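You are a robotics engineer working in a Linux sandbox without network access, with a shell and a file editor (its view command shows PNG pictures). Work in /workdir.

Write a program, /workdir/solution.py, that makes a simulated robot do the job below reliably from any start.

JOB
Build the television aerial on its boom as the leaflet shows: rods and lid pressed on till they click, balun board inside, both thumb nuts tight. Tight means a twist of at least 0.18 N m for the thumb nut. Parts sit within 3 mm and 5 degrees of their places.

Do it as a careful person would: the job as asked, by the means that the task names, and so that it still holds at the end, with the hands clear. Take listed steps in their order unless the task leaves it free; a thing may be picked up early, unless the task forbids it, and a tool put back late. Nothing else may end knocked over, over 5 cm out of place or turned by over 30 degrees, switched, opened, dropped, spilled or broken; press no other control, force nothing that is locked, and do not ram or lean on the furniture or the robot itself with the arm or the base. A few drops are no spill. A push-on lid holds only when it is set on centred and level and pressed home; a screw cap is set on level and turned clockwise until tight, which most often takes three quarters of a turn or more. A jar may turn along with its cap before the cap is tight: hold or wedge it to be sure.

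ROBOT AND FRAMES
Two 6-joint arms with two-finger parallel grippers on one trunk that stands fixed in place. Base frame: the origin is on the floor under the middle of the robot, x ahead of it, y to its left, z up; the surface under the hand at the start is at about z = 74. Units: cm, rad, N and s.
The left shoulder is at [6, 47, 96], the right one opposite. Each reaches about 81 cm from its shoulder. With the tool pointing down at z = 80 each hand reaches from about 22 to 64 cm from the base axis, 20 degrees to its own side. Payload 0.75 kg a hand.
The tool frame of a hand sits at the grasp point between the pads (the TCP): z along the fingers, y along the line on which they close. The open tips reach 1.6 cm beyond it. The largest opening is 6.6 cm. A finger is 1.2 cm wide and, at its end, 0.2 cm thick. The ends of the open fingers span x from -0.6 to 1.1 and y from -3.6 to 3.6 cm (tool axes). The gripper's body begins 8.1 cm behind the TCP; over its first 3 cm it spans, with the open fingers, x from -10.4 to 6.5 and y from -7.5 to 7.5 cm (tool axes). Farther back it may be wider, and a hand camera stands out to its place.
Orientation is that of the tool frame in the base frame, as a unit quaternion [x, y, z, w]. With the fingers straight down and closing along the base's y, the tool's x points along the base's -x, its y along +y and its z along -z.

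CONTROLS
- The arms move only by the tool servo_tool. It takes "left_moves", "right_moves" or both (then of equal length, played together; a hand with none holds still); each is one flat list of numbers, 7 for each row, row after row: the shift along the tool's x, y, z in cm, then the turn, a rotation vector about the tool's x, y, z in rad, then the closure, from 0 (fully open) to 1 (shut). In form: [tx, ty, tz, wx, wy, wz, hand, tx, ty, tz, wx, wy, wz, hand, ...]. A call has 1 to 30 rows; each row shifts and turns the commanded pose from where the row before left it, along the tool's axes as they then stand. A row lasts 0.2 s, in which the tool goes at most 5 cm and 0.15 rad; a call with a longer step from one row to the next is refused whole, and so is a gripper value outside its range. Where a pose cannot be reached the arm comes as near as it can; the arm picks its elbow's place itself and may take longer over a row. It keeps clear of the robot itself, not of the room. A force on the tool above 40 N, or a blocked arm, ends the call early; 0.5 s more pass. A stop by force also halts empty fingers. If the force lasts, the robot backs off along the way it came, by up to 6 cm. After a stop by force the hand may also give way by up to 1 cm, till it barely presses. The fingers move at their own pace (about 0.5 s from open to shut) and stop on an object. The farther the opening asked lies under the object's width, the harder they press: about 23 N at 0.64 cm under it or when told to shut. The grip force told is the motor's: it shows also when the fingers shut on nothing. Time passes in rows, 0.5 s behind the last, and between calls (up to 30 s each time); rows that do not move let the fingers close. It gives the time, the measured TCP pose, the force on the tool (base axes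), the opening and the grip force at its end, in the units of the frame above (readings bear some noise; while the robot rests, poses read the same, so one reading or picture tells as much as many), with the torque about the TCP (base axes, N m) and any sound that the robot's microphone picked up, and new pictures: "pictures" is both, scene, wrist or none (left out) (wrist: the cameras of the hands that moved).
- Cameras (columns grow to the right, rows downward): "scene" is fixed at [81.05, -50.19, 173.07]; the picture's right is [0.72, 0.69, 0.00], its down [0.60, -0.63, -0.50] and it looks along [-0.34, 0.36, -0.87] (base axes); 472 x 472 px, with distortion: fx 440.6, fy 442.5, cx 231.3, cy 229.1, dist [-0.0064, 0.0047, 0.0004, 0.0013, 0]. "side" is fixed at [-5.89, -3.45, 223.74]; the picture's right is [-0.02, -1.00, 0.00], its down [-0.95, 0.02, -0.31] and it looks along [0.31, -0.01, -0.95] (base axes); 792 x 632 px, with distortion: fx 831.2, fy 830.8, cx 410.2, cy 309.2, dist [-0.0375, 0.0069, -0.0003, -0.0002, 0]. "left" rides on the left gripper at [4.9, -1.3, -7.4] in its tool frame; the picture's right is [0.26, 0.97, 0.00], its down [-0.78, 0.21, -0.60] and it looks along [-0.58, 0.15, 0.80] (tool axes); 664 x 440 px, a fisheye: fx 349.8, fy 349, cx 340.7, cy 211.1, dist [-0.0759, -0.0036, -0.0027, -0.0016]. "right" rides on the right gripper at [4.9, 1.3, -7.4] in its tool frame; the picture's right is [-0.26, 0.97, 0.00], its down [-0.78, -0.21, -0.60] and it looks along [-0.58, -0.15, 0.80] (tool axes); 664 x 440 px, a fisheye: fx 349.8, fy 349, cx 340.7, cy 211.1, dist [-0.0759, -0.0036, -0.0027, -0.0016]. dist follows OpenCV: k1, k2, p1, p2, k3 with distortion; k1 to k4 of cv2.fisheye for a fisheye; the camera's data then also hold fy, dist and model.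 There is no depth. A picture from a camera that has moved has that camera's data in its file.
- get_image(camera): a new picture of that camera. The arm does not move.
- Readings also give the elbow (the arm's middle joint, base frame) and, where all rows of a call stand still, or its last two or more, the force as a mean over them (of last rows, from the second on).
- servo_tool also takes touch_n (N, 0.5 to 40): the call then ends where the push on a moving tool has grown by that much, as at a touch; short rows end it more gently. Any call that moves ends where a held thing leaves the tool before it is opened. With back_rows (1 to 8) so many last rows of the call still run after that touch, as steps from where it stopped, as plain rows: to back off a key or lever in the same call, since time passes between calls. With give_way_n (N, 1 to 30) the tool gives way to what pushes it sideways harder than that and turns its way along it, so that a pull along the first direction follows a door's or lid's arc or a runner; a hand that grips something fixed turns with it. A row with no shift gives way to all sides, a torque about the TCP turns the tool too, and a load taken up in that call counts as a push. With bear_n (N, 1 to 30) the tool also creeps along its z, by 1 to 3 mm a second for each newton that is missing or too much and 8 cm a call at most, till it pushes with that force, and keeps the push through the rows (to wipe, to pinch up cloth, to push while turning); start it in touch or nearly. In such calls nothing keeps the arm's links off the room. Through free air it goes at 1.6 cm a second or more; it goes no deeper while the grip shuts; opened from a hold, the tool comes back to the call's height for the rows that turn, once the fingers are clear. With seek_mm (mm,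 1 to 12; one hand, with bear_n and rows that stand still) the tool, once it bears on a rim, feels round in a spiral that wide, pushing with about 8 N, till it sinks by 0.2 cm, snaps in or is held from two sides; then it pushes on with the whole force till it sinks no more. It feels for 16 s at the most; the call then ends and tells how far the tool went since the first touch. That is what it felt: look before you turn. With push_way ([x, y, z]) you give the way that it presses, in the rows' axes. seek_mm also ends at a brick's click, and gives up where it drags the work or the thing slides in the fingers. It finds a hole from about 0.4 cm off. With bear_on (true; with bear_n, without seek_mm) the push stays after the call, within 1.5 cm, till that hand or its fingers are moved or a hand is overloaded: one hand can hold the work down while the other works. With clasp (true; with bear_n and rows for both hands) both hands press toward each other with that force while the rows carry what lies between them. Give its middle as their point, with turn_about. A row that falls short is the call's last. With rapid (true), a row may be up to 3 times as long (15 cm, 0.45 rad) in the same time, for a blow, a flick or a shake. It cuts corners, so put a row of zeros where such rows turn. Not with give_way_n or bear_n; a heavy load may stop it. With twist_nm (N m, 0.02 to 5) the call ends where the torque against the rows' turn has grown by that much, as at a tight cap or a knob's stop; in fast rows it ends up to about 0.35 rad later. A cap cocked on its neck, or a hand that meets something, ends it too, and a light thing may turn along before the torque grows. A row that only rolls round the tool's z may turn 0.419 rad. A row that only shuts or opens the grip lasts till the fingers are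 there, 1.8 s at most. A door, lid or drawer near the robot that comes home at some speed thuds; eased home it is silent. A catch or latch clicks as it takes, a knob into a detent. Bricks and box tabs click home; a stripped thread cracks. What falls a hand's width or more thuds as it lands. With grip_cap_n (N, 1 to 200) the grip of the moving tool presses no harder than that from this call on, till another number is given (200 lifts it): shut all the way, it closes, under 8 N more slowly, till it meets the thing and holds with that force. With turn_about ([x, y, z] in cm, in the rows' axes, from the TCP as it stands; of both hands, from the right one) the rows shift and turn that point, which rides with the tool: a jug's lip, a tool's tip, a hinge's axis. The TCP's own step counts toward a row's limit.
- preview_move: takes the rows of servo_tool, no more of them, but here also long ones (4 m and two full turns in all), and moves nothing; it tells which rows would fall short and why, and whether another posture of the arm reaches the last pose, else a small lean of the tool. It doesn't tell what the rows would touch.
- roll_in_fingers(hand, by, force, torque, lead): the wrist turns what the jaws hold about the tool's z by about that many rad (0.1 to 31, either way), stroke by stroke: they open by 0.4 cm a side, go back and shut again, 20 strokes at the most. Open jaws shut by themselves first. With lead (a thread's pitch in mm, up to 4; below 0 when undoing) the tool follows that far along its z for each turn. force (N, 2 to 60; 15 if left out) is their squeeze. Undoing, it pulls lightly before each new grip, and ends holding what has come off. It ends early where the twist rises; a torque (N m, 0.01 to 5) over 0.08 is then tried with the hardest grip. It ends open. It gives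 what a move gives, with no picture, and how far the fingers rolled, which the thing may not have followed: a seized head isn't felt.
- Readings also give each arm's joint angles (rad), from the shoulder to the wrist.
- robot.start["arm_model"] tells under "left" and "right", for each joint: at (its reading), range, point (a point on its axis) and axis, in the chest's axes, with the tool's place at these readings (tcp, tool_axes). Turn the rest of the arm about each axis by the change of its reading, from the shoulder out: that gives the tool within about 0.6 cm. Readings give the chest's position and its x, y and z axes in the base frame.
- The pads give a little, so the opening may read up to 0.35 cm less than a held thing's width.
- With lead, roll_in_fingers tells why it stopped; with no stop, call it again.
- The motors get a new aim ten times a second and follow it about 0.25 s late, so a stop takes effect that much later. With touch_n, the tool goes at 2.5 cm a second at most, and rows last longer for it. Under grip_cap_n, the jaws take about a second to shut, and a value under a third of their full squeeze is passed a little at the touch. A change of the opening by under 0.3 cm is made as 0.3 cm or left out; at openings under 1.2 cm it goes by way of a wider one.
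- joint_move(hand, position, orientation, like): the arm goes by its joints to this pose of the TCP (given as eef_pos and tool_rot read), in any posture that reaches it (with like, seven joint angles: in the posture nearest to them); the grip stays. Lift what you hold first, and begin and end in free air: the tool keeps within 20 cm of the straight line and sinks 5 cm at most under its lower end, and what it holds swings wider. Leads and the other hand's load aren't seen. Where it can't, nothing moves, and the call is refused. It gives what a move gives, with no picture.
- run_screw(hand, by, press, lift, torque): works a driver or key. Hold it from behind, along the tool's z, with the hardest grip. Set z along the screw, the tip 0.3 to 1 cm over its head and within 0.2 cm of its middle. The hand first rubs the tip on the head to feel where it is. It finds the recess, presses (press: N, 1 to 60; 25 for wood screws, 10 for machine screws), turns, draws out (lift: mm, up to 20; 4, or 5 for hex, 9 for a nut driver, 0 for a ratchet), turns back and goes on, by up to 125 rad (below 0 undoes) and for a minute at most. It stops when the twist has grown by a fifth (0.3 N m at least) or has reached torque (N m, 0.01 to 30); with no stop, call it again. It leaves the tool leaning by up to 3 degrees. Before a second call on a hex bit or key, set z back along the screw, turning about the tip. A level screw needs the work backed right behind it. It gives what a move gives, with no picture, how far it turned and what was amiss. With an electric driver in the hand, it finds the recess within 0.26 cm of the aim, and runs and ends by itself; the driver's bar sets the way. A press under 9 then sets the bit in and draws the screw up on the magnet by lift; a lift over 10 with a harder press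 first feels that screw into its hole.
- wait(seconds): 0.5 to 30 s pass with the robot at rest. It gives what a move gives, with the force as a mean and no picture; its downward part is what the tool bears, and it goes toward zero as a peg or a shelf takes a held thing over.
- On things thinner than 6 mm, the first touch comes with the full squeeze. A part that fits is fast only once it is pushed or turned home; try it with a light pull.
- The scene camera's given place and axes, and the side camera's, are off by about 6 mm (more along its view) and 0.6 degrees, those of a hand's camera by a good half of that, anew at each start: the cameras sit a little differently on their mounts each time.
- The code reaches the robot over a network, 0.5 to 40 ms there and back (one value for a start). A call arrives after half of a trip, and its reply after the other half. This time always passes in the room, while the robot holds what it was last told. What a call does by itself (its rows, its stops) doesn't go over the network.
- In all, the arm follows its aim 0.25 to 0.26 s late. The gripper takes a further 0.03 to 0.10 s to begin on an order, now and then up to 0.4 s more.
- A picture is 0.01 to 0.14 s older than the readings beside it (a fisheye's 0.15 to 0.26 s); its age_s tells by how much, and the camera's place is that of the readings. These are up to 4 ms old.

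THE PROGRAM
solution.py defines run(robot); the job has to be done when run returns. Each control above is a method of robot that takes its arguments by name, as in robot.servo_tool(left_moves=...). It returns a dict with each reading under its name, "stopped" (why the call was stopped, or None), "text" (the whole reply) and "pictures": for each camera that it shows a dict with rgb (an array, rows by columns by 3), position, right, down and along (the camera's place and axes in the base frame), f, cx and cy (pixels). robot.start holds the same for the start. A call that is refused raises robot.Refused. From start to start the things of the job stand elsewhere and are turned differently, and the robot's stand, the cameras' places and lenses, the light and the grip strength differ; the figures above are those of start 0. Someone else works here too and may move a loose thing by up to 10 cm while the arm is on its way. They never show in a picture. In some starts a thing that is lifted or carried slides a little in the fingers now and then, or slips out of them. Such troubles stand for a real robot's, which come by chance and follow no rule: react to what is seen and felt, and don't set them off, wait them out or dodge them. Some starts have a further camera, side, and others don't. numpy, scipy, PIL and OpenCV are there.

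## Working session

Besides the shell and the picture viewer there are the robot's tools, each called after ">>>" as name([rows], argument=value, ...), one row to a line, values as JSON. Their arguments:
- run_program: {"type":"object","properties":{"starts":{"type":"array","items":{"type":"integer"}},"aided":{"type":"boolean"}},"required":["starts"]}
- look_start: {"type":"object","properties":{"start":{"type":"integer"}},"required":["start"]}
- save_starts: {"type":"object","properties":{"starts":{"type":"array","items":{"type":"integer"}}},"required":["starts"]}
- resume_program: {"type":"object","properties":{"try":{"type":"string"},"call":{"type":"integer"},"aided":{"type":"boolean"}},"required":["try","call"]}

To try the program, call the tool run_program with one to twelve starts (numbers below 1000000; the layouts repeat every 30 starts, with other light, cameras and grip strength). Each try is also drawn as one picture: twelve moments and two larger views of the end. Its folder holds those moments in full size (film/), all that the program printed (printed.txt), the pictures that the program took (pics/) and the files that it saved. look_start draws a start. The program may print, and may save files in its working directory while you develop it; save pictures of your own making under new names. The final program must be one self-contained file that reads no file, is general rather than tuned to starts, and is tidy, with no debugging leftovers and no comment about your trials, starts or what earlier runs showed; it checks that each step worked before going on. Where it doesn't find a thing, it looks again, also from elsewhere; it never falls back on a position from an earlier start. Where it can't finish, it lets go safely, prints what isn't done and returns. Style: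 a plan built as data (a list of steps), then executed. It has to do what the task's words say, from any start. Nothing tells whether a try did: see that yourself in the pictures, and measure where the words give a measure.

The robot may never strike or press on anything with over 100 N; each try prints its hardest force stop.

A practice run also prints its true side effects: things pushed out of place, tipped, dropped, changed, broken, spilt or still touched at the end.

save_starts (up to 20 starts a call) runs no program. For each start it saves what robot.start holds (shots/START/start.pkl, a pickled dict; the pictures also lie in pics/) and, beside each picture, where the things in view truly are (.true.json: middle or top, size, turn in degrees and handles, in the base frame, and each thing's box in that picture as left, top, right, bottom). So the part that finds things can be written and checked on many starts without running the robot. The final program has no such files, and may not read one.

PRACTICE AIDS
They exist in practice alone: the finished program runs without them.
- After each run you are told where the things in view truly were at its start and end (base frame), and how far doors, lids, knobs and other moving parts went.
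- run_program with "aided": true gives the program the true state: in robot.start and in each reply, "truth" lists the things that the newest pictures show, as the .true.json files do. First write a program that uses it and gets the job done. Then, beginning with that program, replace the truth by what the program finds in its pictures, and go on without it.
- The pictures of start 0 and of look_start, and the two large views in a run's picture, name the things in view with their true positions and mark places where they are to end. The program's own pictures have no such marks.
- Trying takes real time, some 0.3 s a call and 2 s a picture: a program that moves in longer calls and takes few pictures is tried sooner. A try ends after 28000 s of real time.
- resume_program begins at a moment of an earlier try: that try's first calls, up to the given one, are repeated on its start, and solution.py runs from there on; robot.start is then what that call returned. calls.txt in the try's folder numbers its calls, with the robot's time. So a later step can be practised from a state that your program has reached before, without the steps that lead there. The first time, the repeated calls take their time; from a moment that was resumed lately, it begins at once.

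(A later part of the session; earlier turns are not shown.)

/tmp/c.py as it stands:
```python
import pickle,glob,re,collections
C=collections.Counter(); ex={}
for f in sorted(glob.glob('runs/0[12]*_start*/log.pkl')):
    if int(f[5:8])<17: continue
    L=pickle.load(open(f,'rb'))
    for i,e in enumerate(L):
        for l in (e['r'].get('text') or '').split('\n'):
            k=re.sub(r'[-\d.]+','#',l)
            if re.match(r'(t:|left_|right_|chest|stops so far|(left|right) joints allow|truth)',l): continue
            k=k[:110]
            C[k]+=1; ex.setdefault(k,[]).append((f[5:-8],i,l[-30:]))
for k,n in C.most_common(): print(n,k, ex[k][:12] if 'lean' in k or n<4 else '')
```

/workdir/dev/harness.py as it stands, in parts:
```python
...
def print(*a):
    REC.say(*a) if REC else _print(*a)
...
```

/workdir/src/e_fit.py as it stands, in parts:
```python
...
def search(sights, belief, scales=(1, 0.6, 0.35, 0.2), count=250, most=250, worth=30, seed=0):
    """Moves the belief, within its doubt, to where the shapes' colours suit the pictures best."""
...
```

View /workdir/runs/030_start114/film.png

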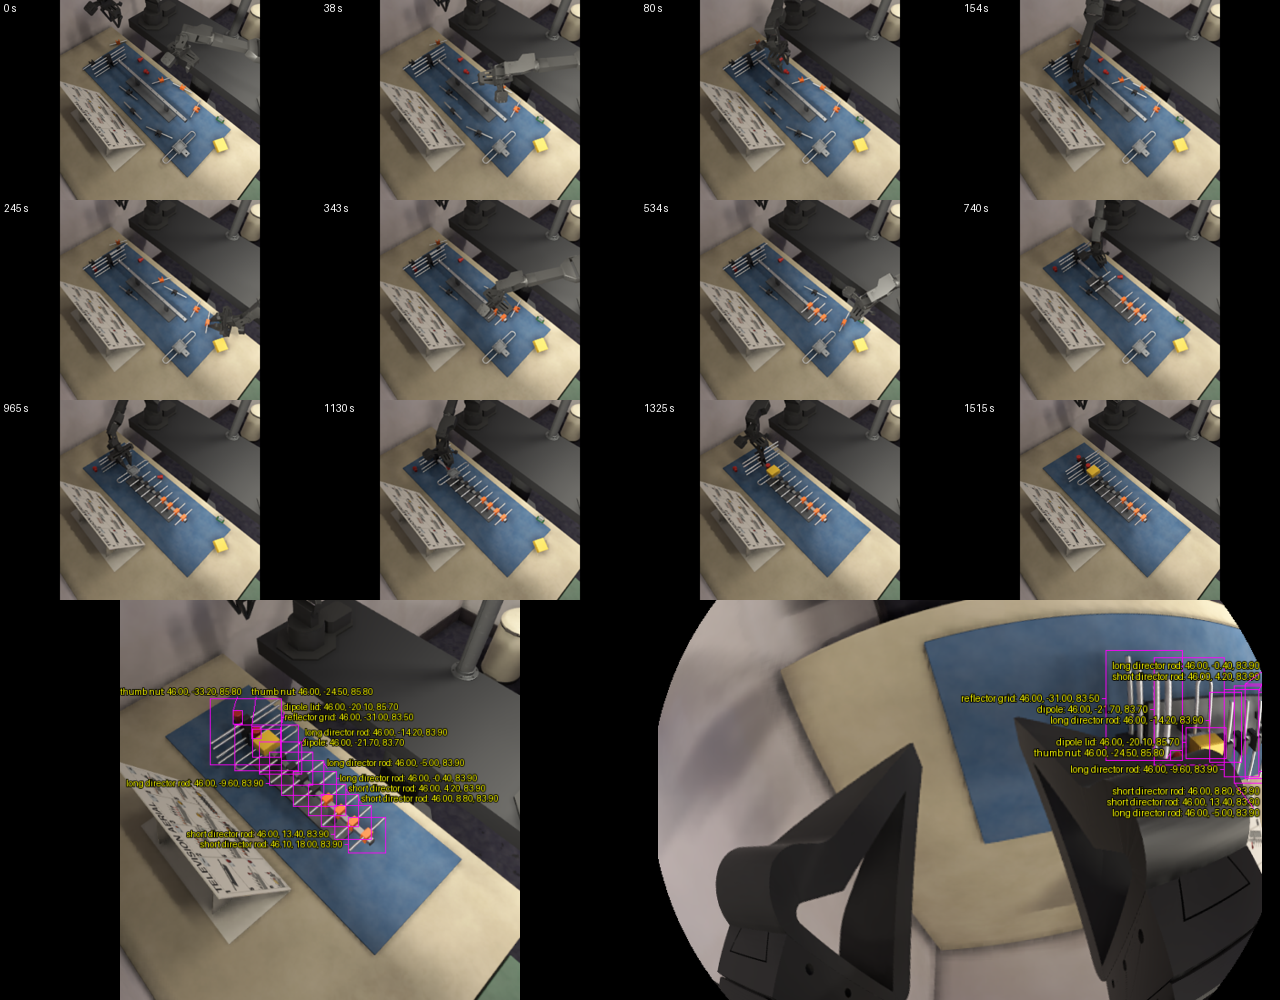

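```bash
cd /workdir && export OMP_NUM_THREADS=1 && sed -i "s#runs/0\[12\]\*_start\*/log.pkl#runs/'+__import__('sys').argv[1]+'*_start*/log.pkl#" /tmp/c.py && cp /tmp/c.py dev/texts.py && python3 /tmp/c.py 030; awk '$1>=596 && $1<=760' runs/030_start117/trace.txt | cut -c1-170
```

```text
45 heard: snap 
10 stopped in row # (right hand): the torque grew by the amount asked; the commanded pose is now the measured one 
2 stopped in row # (left hand): the held thing left the tool; the commanded pose is now the measured one [('030_start117', 44, 'd pose is now the measured one'), ('030_start118', 74, 'd pose is now the measured one')]
2 heard: thud [('030_start118', 74, 'heard: thud'), ('030_start118', 594, 'heard: thud')]
1 stopped in row # (right hand): the held thing left the tool; the commanded pose is now the measured one [('030_start118', 594, 'd pose is now the measured one')]
596 1188 twists True 0.06 [-0.03 -0.01  0.13  0.15  0.15  0.23  0.32  0.31]
599 1191 FITTED [0.7 0.8 1.4|-0.8 1.0 -0.0] [ 0.85 60.57  0.92]
599 1191 PICK balun board left at [37. 33.] lean 10 9 w 2.6 to [33. -2. 75.]
602 1203   exact True [1.1 0.4 -0.3|0.0 0.0 -0.3] sup 0.92 fill 0.88 n 108
608 1214   hold [-0.1 0.1 0.5|0.1 0.2 0.0] sup 0.98 fill 0.88 n 134 w 2.48
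611 1219 PICK balun board right at [33. -1.] lean 0 0 w 2.6 to [ 46. -20.  84.]
614 1230   exact True [-0.3 -1.5 -1.2|-0.0 -0.0 0.1] sup 0.93 fill 0.86 n 108
625 1244   hold [1.1 0.0 0.1|-0.1 0.3 0.2] sup 0.95 fill 0.90 n 131 w 2.48
634 1258 CAUGHT 9 [-1.4 2.8 9.2|0.5 0.3 0.1] [4.3 3.6 2. ]
636 1260   hold [0.1 0.0 -0.3|0.0 0.2 0.1] sup 0.98 fill 0.90 n 131 w 2.48
645 1275 CAUGHT 9 [-0.9 2.2 9.3|0.6 0.1 -0.1] [4.1 2.4 3.2]
647 1277   hold [0.1 -0.0 -0.1|0.1 0.2 0.1] sup 0.95 fill 0.91 n 131 w 2.48
657 1292 CAUGHT 10 [-1.2 2.1 9.7|0.6 0.1 0.1] [3.9 2.  1. ]
658 1293 lay the balun board in: the balun board does not go on
659 1294   hold [0.0 0.0 -0.0|0.0 0.1 0.0] sup 0.97 fill 0.91 n 131 w 2.48
661 1300   hold [-0.0 0.1 0.1|0.1 0.2 -0.1] sup 0.96 fill 0.87 n 131 w 2.48
664 1304 PICK balun board right at [ 37. -30.] lean 0 0 w 2.6 to [ 46. -20.  84.]
666 1313   exact True [0.0 0.5 -0.5|-0.0 -0.3 0.3] sup 0.94 fill 0.89 n 110
673 1323   hold [-0.6 0.0 0.6|-0.1 -0.1 0.1] sup 0.98 fill 0.93 n 131 w 2.48
684 1340 CAUGHT 11 [-1.4 2.8 9.9|0.6 0.2 0.3] [3.8 2.8 2.4]
686 1342   hold [0.0 -0.0 -0.1|0.1 0.0 0.1] sup 0.97 fill 0.93 n 131 w 2.48
694 1356 CAUGHT 8 [-1.2 2.4 10.3|0.7 0.3 0.2] [4.1 2.3 1.5]
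696 1358   hold [-0.1 -0.0 0.1|-0.1 0.1 0.0] sup 0.95 fill 0.93 n 131 w 2.48
707 1374 CAUGHT 11 [-1.1 2.6 9.5|0.8 0.2 0.5] [4.  2.3 1.6]
708 1375 lay the balun board in: the balun board does not go on
709 1376   hold [-0.0 0.0 -0.1|-0.1 0.0 0.1] sup 0.96 fill 0.93 n 131 w 2.48
711 1384   hold [0.1 0.2 -0.1|0.0 -0.2 0.0] sup 0.97 fill 0.90 n 131 w 2.48
714 1388 PICK balun board right at [ 55. -30.] lean 0 0 w 2.0 to [ 46. -20.  84.]
716 1394   exact True [0.5 -0.2 -1.1|0.0 -0.3 0.6] sup 0.90 fill 0.87 n 109
725 1410   hold [-0.2 0.2 0.0|-0.1 0.3 0.1] sup 0.98 fill 0.92 n 128 w 1.89
735 1425 CAUGHT 10 [-1.6 1.2 8.7|0.6 0.5 0.2] [3.9 3.1 0.6]
737 1427   hold [-0.5 -0.1 0.2|0.1 -0.2 0.2] sup 0.97 fill 0.91 n 129 w 1.89
748 1443 CAUGHT 11 [-0.7 2.1 8.2|0.6 0.4 0.1] [4.4 2.8 1.8]
750 1445   hold [-0.0 0.0 -0.0|0.0 -0.2 0.2] sup 0.98 fill 0.91 n 129 w 1.89
756 1456 gate 6 [-0.1 0.3 2.9|-0.3 0.0 -0.1] [ 4.2  2.4 -1.7]
758 1458 press 2 [-0.6 -0.4 0.9|0.0 0.0 -0.0] [0.27, 0.6, 1.4]
```

```bash
cd /workdir && export OMP_NUM_THREADS=1 && python3 - <<'EOF'
import glob,re,collections
for f in sorted(glob.glob('runs/0*_start*/trace.txt')):
    if int(f[5:8])<23 or int(f[5:8])==29: continue
    kind=None; out=[]
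    for l in open(f):
        m=re.search(r'PICK (\w+)',l)
        if m: kind=m.group(1)
        if 'CAUGHT' in l: out.append((kind,l.split()[0],re.search(r'\[(.*?)\|',l).group(1)))
    if out: print(f[5:-10],out)
EOF
python3 dev/multi.py 030_start117:625,636,725,750 s=1.4 c=100,0,560,330 2>&1 | tail -3; cat dev/multi.py
```

```text
025_start37 [('balun', '589', '-0.2 2.5 9.6')]
027_start31 [('balun', '573', '-2.1 0.9 10.1'), ('balun', '581', '-2.0 0.8 10.2'), ('balun', '589', '-2.2 2.0 10.2')]
027_start60 [('long', '294', '-1.6 0.2 6.4')]
028_start81 [('long', '320', '-1.7 0.3 7.5')]
028_start86 [('balun', '608', '-2.0 1.4 10.0')]
030_start117 [('balun', '634', '-1.4 2.8 9.2'), ('balun', '645', '-0.9 2.2 9.3'), ('balun', '657', '-1.2 2.1 9.7'), ('balun', '684', '-1.4 2.8 9.9'), ('balun', '694', '-1.2 2.4 10.3'), ('balun', '707', '-1.1 2.6 9.5'), ('balun', '735', '-1.6 1.2 8.7'), ('balun', '748', '-0.7 2.1 8.2')]
030_start118 [('long', '328', '-1.0 2.5 16.7')]
030_start119 [('long', '326', '-2.3 0.5 8.0')]
    mont(ims,'/workdir/pics/m.png',int(O.get('c',2)))
                                   ~~~^^^^^^^^^^^^^^
ValueError: invalid literal for int() with base 10: '100,0,560,330'
# multi.py RUN:call,call RUN:call ... [s=scale] [c=cols] [raw] [crop=x0,y0,x1,y1]
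exec(open('/workdir/dev/lib.py').read())
O=dict(a.split('=') for a in sys.argv[1:] if '=' in a); ims=[]
for a in sys.argv[1:]:
    if ':' not in a: continue
    run,calls=a.split(':'); L=loadlog(run); off=int(O.get('off',0))
    for i in map(int,calls.split(',')):
        im=shown(L[i-off],float(O.get('s',1)),crop='crop' in O and list(map(int,O['crop'].split(','))),things='raw' not in sys.argv).copy(); cv2.putText(im,'%s %d'%(run,i),(5,20),0,0.5,(255,255,255),2); ims.append(im)
mont(ims,'/workdir/pics/m.png',int(O.get('c',2)))
```

View /workdir/pics/m.png

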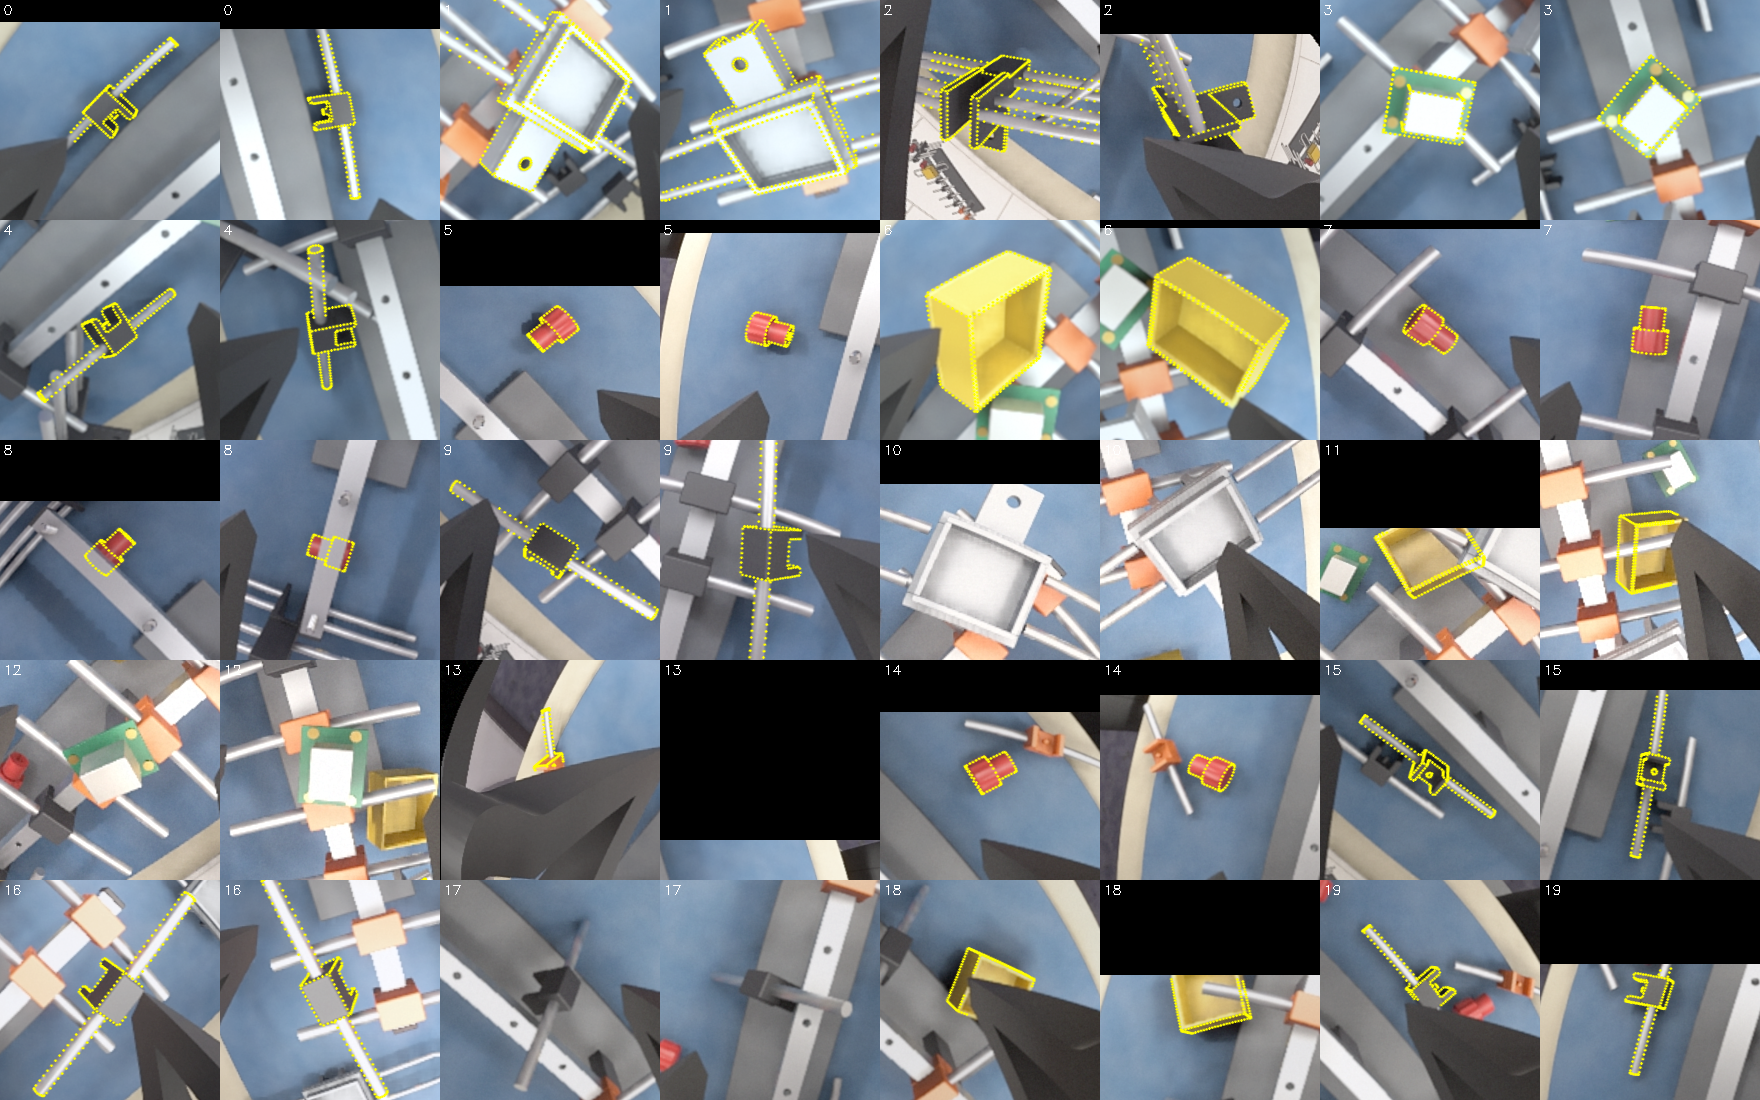

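```bash
cd /workdir && export OMP_NUM_THREADS=1 && python3 dev/multi.py 030_start117:625,636,725,750 s=2 crop=130,0,560,300 2>&1 | tail -3; cat src/f_arm.py
```

```text
# ---------------------------------------------------------------------- arms

UPPER_ARM, FOREARM, HAND_LENGTH = np.array([6.0, 0, 30]), 30.0, 19.97
JOINT_LOW = np.array([-2.0, -1.5, 0.5, -2.9, 0.25, -2.95])
JOINT_HIGH = np.array([2.0, 1.2, 2.9, 2.9, 2.12, 2.95])

# An arm's errors: its stand (shift, turn), its joints' zeros, their give under load, its camera's seat,
# and a rest at the tool that only holds near the present posture.
STAND, ZEROS, GIVE, SEAT, DRIFT = (slice(6 * k, 6 * k + 6) for k in range(5))
ERROR_SPREAD = np.r_[1.5, 1.5, 0.7, np.r_[0.5, 0.5, 1.0, 1.5, 1.5, 1.5, 4, 4, 4, 0, 0.1, 0.2, 0.6, 0.6, 0] * DEG,
                     0.2, 0.2, 0.4, np.full(3, 0.25 * DEG), np.full(3, 0.09), np.full(3, 0.18 * DEG)]
# A joint rests off its command by its sag (rad for each N m) and by friction against the way that it came (rad, and
# more for each N m); a joint that has been moved scatters about that place.
SAG, FRICTION = 1e-3 * np.array([0, 3.05, 3.0, 10, 11, 0]), 1e-3 * np.array([4.4, 0.5, 6, 1.5, 1.5, 3])
BINDING, SCATTER = 1e-3 * np.array([0, 1.7, 0, 0, 0, 0]), 1e-3 * np.array([1.3, 2, 2, 0, 0, 0])
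COMPLIANCE = 1e-3 * np.array([3.5, 3.8, 3.5, 11, 11.5, 0])
LEVERS = np.array([50.0, 50, 35, 20, 20, 10])
FULL_SPEED = 4.4


def postures_between(a, b, step):
    """From after a up to b, so that the hand goes about so many cm from one to the next."""
    return np.linspace(a, b, int(norm((b - a) * LEVERS) / step) + 2)[1:]


class Kinematics:
    """An arm's joints and poses, as it reads them and as they truly are."""

    def __init__(self, start, side):
        self.side, self.sign = side, -1 if side == 'left' else 1
        self.shoulder = np.add(start['chest position'], start['arm_model'][side]['point'][1])
        self.mount = inv(self.read_pose(start)) @ camera_pose(start['pictures'][side])
        self.error, self.doubt = np.zeros(len(ERROR_SPREAD)), np.diag(ERROR_SPREAD ** 2)

    def read_pose(self, reply):
        return pose(reply[self.side + '_eef_pos'], Rotation.from_quat(reply[self.side + '_tool_rot']).as_matrix())

    def links(self, q):
        """The frames after each joint; the last one lies at the grasp point."""
        q = np.moveaxis(q, -1, 0)
        moves = [(self.shoulder, self.sign * Z), (0 * Z, Y), (UPPER_ARM, Y), (FOREARM * Z, self.sign * Z),
                 (0 * Z, Y), (HAND_LENGTH * Z, self.sign * Z)]
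        return list(itertools.accumulate((shifted(turn(axis, a), p) for (p, axis), a in zip(moves, q)), np.matmul))

    def forward(self, q):
        return self.links(q)[-1]

    def inverse(self, T):
        """The joints for a pose, elbow up; NaN where it lies out of reach."""
        wrist = T[..., :3, 3] - HAND_LENGTH * T[..., :3, 2] - self.shoulder
        heading, out, up = np.arctan2(wrist[..., 1], wrist[..., 0]), norm(wrist[..., :2]), wrist[..., 2]
        length, crook, far = norm(UPPER_ARM), np.arctan2(UPPER_ARM[0], UPPER_ARM[2]), norm(wrist)
        cosine = (length ** 2 + far ** 2 - FOREARM ** 2) / (2 * length * far)
        upper = np.arctan2(out, up) - np.arccos(np.minimum(cosine, 1))
        fore = np.arctan2(out - length * np.sin(upper), up - length * np.cos(upper))
        M = (turn(Y, -fore) @ turn(Z, -heading) @ T)[..., :3, :3]
        q = np.stack([self.sign * heading, upper - crook, fore - upper + crook,
                      self.sign * np.arctan2(M[..., 1, 2], M[..., 0, 2]), np.arccos(np.clip(M[..., 2, 2], -1, 1)),
                      self.sign * np.arctan2(M[..., 2, 1], -M[..., 2, 0])], axis=-1)
        return np.where(cosine[..., None] > 1, np.nan, q)

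    @staticmethod
    def loads(q):
        """Roughly, the torque of the arm's own weight on each joint (N m)."""
        _, upper, elbow, roll, pitch, _ = np.moveaxis(q, -1, 0)
        out, up = np.sin(upper + elbow), np.cos(upper + elbow)
        at_elbow = 3.4 * out + 0.66 * (out * np.cos(pitch) + up * np.sin(pitch) * np.cos(roll))
        at_roll = -0.66 * out * np.sin(pitch) * np.sin(roll)
        at_pitch = 0.66 * (up * np.sin(pitch) + out * np.cos(pitch) * np.cos(roll))
        return np.stack([0 * out, at_elbow + 6.2 * np.sin(upper + 0.2), at_elbow, at_roll, at_pitch, 0 * out], axis=-1)

    def stand(self, error):
        return pose(self.shoulder) @ exp6(error[..., STAND]) @ pose(-self.shoulder)

    def tool_at(self, q, error=None):
        """Where the tool truly is when the joints read q."""
        e = self.error if error is None else error
        return self.stand(e) @ self.forward(q + e[..., ZEROS] + e[..., GIVE] * self.loads(q)) @ exp6(e[..., DRIFT])

    def camera_at(self, q, error=None):
        e = self.error if error is None else error
        return self.tool_at(q, e) @ self.mount @ exp6(e[..., SEAT])

    def joints_for(self, T):
        """The readings at which the tool truly is at T; NaN where that is beyond a joint's range."""
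        true = self.inverse(inv(self.stand(self.error)) @ T @ inv(exp6(self.error[DRIFT])))
        q = true - self.error[ZEROS]
        q = q - self.error[GIVE] * self.loads(q)
        fits = ((q > JOINT_LOW) & (q < JOINT_HIGH)).all(-1, keepdims=True)
        return np.where(fits, q, np.nan)

    def camera_slope(self, q):
        """How the camera's pose changes with each of the errors."""
        nudged = self.camera_at(q, self.error + 1e-4 * np.eye(len(self.error)))
        return log6(inv(self.camera_at(q)) @ nudged).T / 1e-4

    def learn(self, slope, expected, seen, left):
        """Kalman step: a pose with this slope and expected covariance was seen off by so much, with what is left."""
        gain = self.doubt @ slope.T @ np.linalg.inv(expected)
        self.error = self.error + gain @ seen
        self.doubt = self.doubt - gain @ (expected - left) @ gain.T

    def forget(self, travel):
        """Lets the local rest fade as the arm moves on."""
        keep = np.ones(len(self.error))
        keep[DRIFT] = np.exp(-0.1 - travel / 25)
        self.error = self.error * keep
        self.doubt = self.doubt * np.outer(keep, keep) + np.diag((1 - keep ** 2) * ERROR_SPREAD ** 2)

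    @property
    def seat(self):
        """The camera's pose in the tool's frame."""
        return self.mount @ exp6(self.error[SEAT])


class Arm(Kinematics):
    """Moves an arm whose joints trail their command by friction."""

    def __init__(self, robot, side):
        super().__init__(robot.start, side)
        self.robot, self.closure, self.bias = robot, 0.0, np.zeros(6)
        self.in_step = self.clicked = self.popped = False
        self.take(robot.start)
        self.command = self.q.copy()

    def take(self, reply):
        def own(name):
            return np.array(reply[f'{self.side}_{name}'])

        self.q = 0.6 * np.delete(own('joint angles'), 2) + 0.4 * self.inverse(self.read_pose(reply))
        self.reply, self.width, self.force, self.torque = reply, own('width'), own('ft_force'), own('wrist_torque')
        self.twist = abs(self.torque @ self.read_pose(reply)[:3, 2])
        heard = str(reply.get('heard'))
        self.clicked |= 'snap' in heard or 'click' in heard
        self.popped |= 'pop' in heard
        return reply

    @property
    def tool(self):
        return self.tool_at(self.q)

    def trail(self, q, way):
        """How far the joints rest from their command after moving this way."""
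        loads = self.loads(q)
        return SAG * loads - way * (FRICTION + BINDING * np.abs(loads)) + self.bias

    def lose_step(self):
        """Notes that the robot has moved the command on its own."""
        self.command, self.in_step = self.q - self.trail(self.q, 0), False

    def reset_command(self, command):
        """Sets the command anew, to a posture close by; that also clears the drift that rows of steps leave in it."""
        T = self.forward(command)
        try:
            reply = self.robot.joint_move(hand=self.side, position=T[:3, 3].tolist(), like=np.insert(self.q, 2, 0).tolist(),
                                          orientation=Rotation.from_matrix(T[:3, :3]).as_quat().tolist())
        except self.robot.Refused:
            return self.play([command])
        self.command, self.in_step = command, True
        if self.take(reply)['stopped']:
            self.lose_step()
        return self.in_step

    def regain_step(self):
        """Where the command is not known, sets it to where the arm rests; the hand must be in free air."""
        if not self.in_step:
            self.reset_command(self.q - self.trail(self.q, 0))

    def servo(self, steps, **options):
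        rows = np.column_stack([steps, np.full(len(steps), self.closure)])
        return self.take(self.robot.servo_tool(**{self.side + '_moves': rows.ravel().tolist()}, **options))

    def stand_still(self, rows=1, **options):
        return self.servo(np.zeros((rows, 6)), **options)

    def set_opening(self, width, **options):
        self.closure = float(np.clip(1 - width / OPENING, 0, 1))
        return self.stand_still(**options)

    def roll(self, by, pace=0.4, **options):
        """Turns the last joint alone, about the tool's z; False where a stop came first."""
        rows = int(abs(by) / pace) + 1
        if self.servo(np.tile(np.r_[0, 0, 0, Z * by / rows], (rows, 1)), **options)['stopped']:
            self.lose_step()
            return False
        self.command = self.command + np.r_[0, 0, 0, Z * by * self.sign]
        return True

    def play(self, commands, **options):
        """Sends the command through these postures, in steps no longer than a row may be."""
        knots = np.vstack([self.command, commands])
        far, turned = gap(self.forward(knots[:-1]), self.forward(knots[1:]))
        parts = np.maximum(np.ceil(np.maximum(far / 4.85, turned / 0.143)), 1).astype(int)
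        poses = self.forward(np.vstack([knots[:1]] + [np.linspace(a, b, n + 1)[1:] for a, b, n in zip(knots, knots[1:], parts)]))
        steps = log6(inv(poses[:-1]) @ poses[1:])
        for first in range(0, len(steps), 30):
            reply = self.servo(steps[first:first + 30], **options)
            if reply['stopped'] or 'out of reach' in reply['text']:
                self.lose_step()
                return False
        self.command = knots[-1]
        return True

    def follow(self, postures, speed=FULL_SPEED, slack=0.03, **options):
        """Goes through the postures, easing in and out, with the command ahead of each joint by its friction.

        The speed, in cm a row, is a number or a function of the postures. The waist is left at ease, so that it does not
        creep, where it would move the hand by less than the slack."""
        knots = np.vstack([self.q, postures])
        fine = np.vstack([knots[:1]] + [postures_between(a, b, 2.5) for a, b in zip(knots, knots[1:])])
        far, turned = gap(self.forward(fine[:-1]), self.forward(fine[1:]))
        if callable(speed):
            gone = np.cumsum(far + 10 * turned)
            speed = (speed(fine[1:]) + 0.5 * np.abs(gone - gone[:, None])).min(1)
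        along = np.r_[0, np.cumsum(np.maximum(far / speed, turned / np.minimum(speed / 15, 0.13)) + 1e-9)]
        rows = np.arange(int(np.ceil(along[-1] + (2 if along[-1] > 1 else 0))))
        pace = np.minimum(np.minimum((rows + 1) / 2, (rows[::-1] + 0.5) / 2), 1)
        path = np.column_stack([np.interp(np.cumsum(pace) / pace.sum() * along[-1], along, joint) for joint in fine.T])
        driven, way, commands = np.ptp(knots, axis=0) * LEVERS > np.r_[slack, np.full(5, 0.03)], np.zeros(6), []
        for a, b in zip(np.vstack([self.q, path]), path):
            way = np.where(driven & (np.abs(b - a) > 1e-6), np.sign(b - a), way)
            commands.append(np.where(way, b - self.trail(b, way), np.r_[self.q[0], self.command[1:]]))
        travel = norm(np.ptp(knots, axis=0) * LEVERS)
        self.forget(travel)
        self.bias = self.bias * np.exp(-travel / 30)
        return self.play(commands, **options)

    def line(self, T, speed=1.2, **options):
        """Takes the tool straight to T."""
        steps = max(1, int(gap(self.tool, T)[0] / 1.5))
        postures = self.joints_for(blend(self.tool, T, np.arange(1, steps + 1) / steps))
        return not np.isnan(postures).any() and self.follow(postures, speed, **options)

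    def press(self, T, force, point, rows=2):
        """Leans on the work with this force, straight down at a point of the tool, which is at T."""
        goal = self.joints_for(T)
        heights = carry(self.forward(goal + 1e-4 * np.eye(7, 6)), point)[:, 2]
        levers = (heights[:6] - heights[6]) / 1e-4 / 100
        sinking = self.joints_for(raised(T, -0.1)) - goal
        way = np.sign(sinking) * (np.abs(sinking) * LEVERS > 0.03)
        command = goal - self.trail(goal, way) - COMPLIANCE * levers * force
        return not np.isnan(command).any() and self.play(np.vstack([np.linspace(self.command, command, rows + 1)[1:], command, command]))

    def settle(self, T, within=0.12, tries=3, point=FINGERTIP, upright=1.0):
        """Nudges as few of the heavy joints as will do, till a point of the tool rests where it would with the tool at T.

        An error in height counts by the weight upright."""
        def miss(q):
            tool = self.tool_at(q)
            return np.concatenate([(carry(tool, point) - carry(T, point)) * [1, 1, upright],
                                   9 * rotvec(tool[..., :3, :3] @ T[:3, :3].T)], axis=-1)

        for _ in range(tries):
            off, options = miss(self.q), []
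            if norm(off) < within:
                break
            for heavy in itertools.product([0, 1], repeat=3):
                slope = (miss(self.q + 1e-4 * np.diag(heavy + (1, 1, 1))) - off).T / 1e-4
                nudge = -np.linalg.solve(slope.T @ slope + np.eye(6), slope.T @ off)
                options.append((np.sum((off + slope @ nudge) ** 2) + np.sum((slope * SCATTER) ** 2), nudge))
            nudge = min(options, key=lambda option: option[0])[1]
            goal, way = self.q + nudge, np.sign(nudge) * (np.abs(nudge) > 5e-4)
            if not self.reset_command(goal - self.trail(goal, way)):
                return False
            self.bias = self.bias + 0.25 * np.clip(self.q - goal, -0.008, 0.008)
        return norm(miss(self.q)) < 4 * within
```

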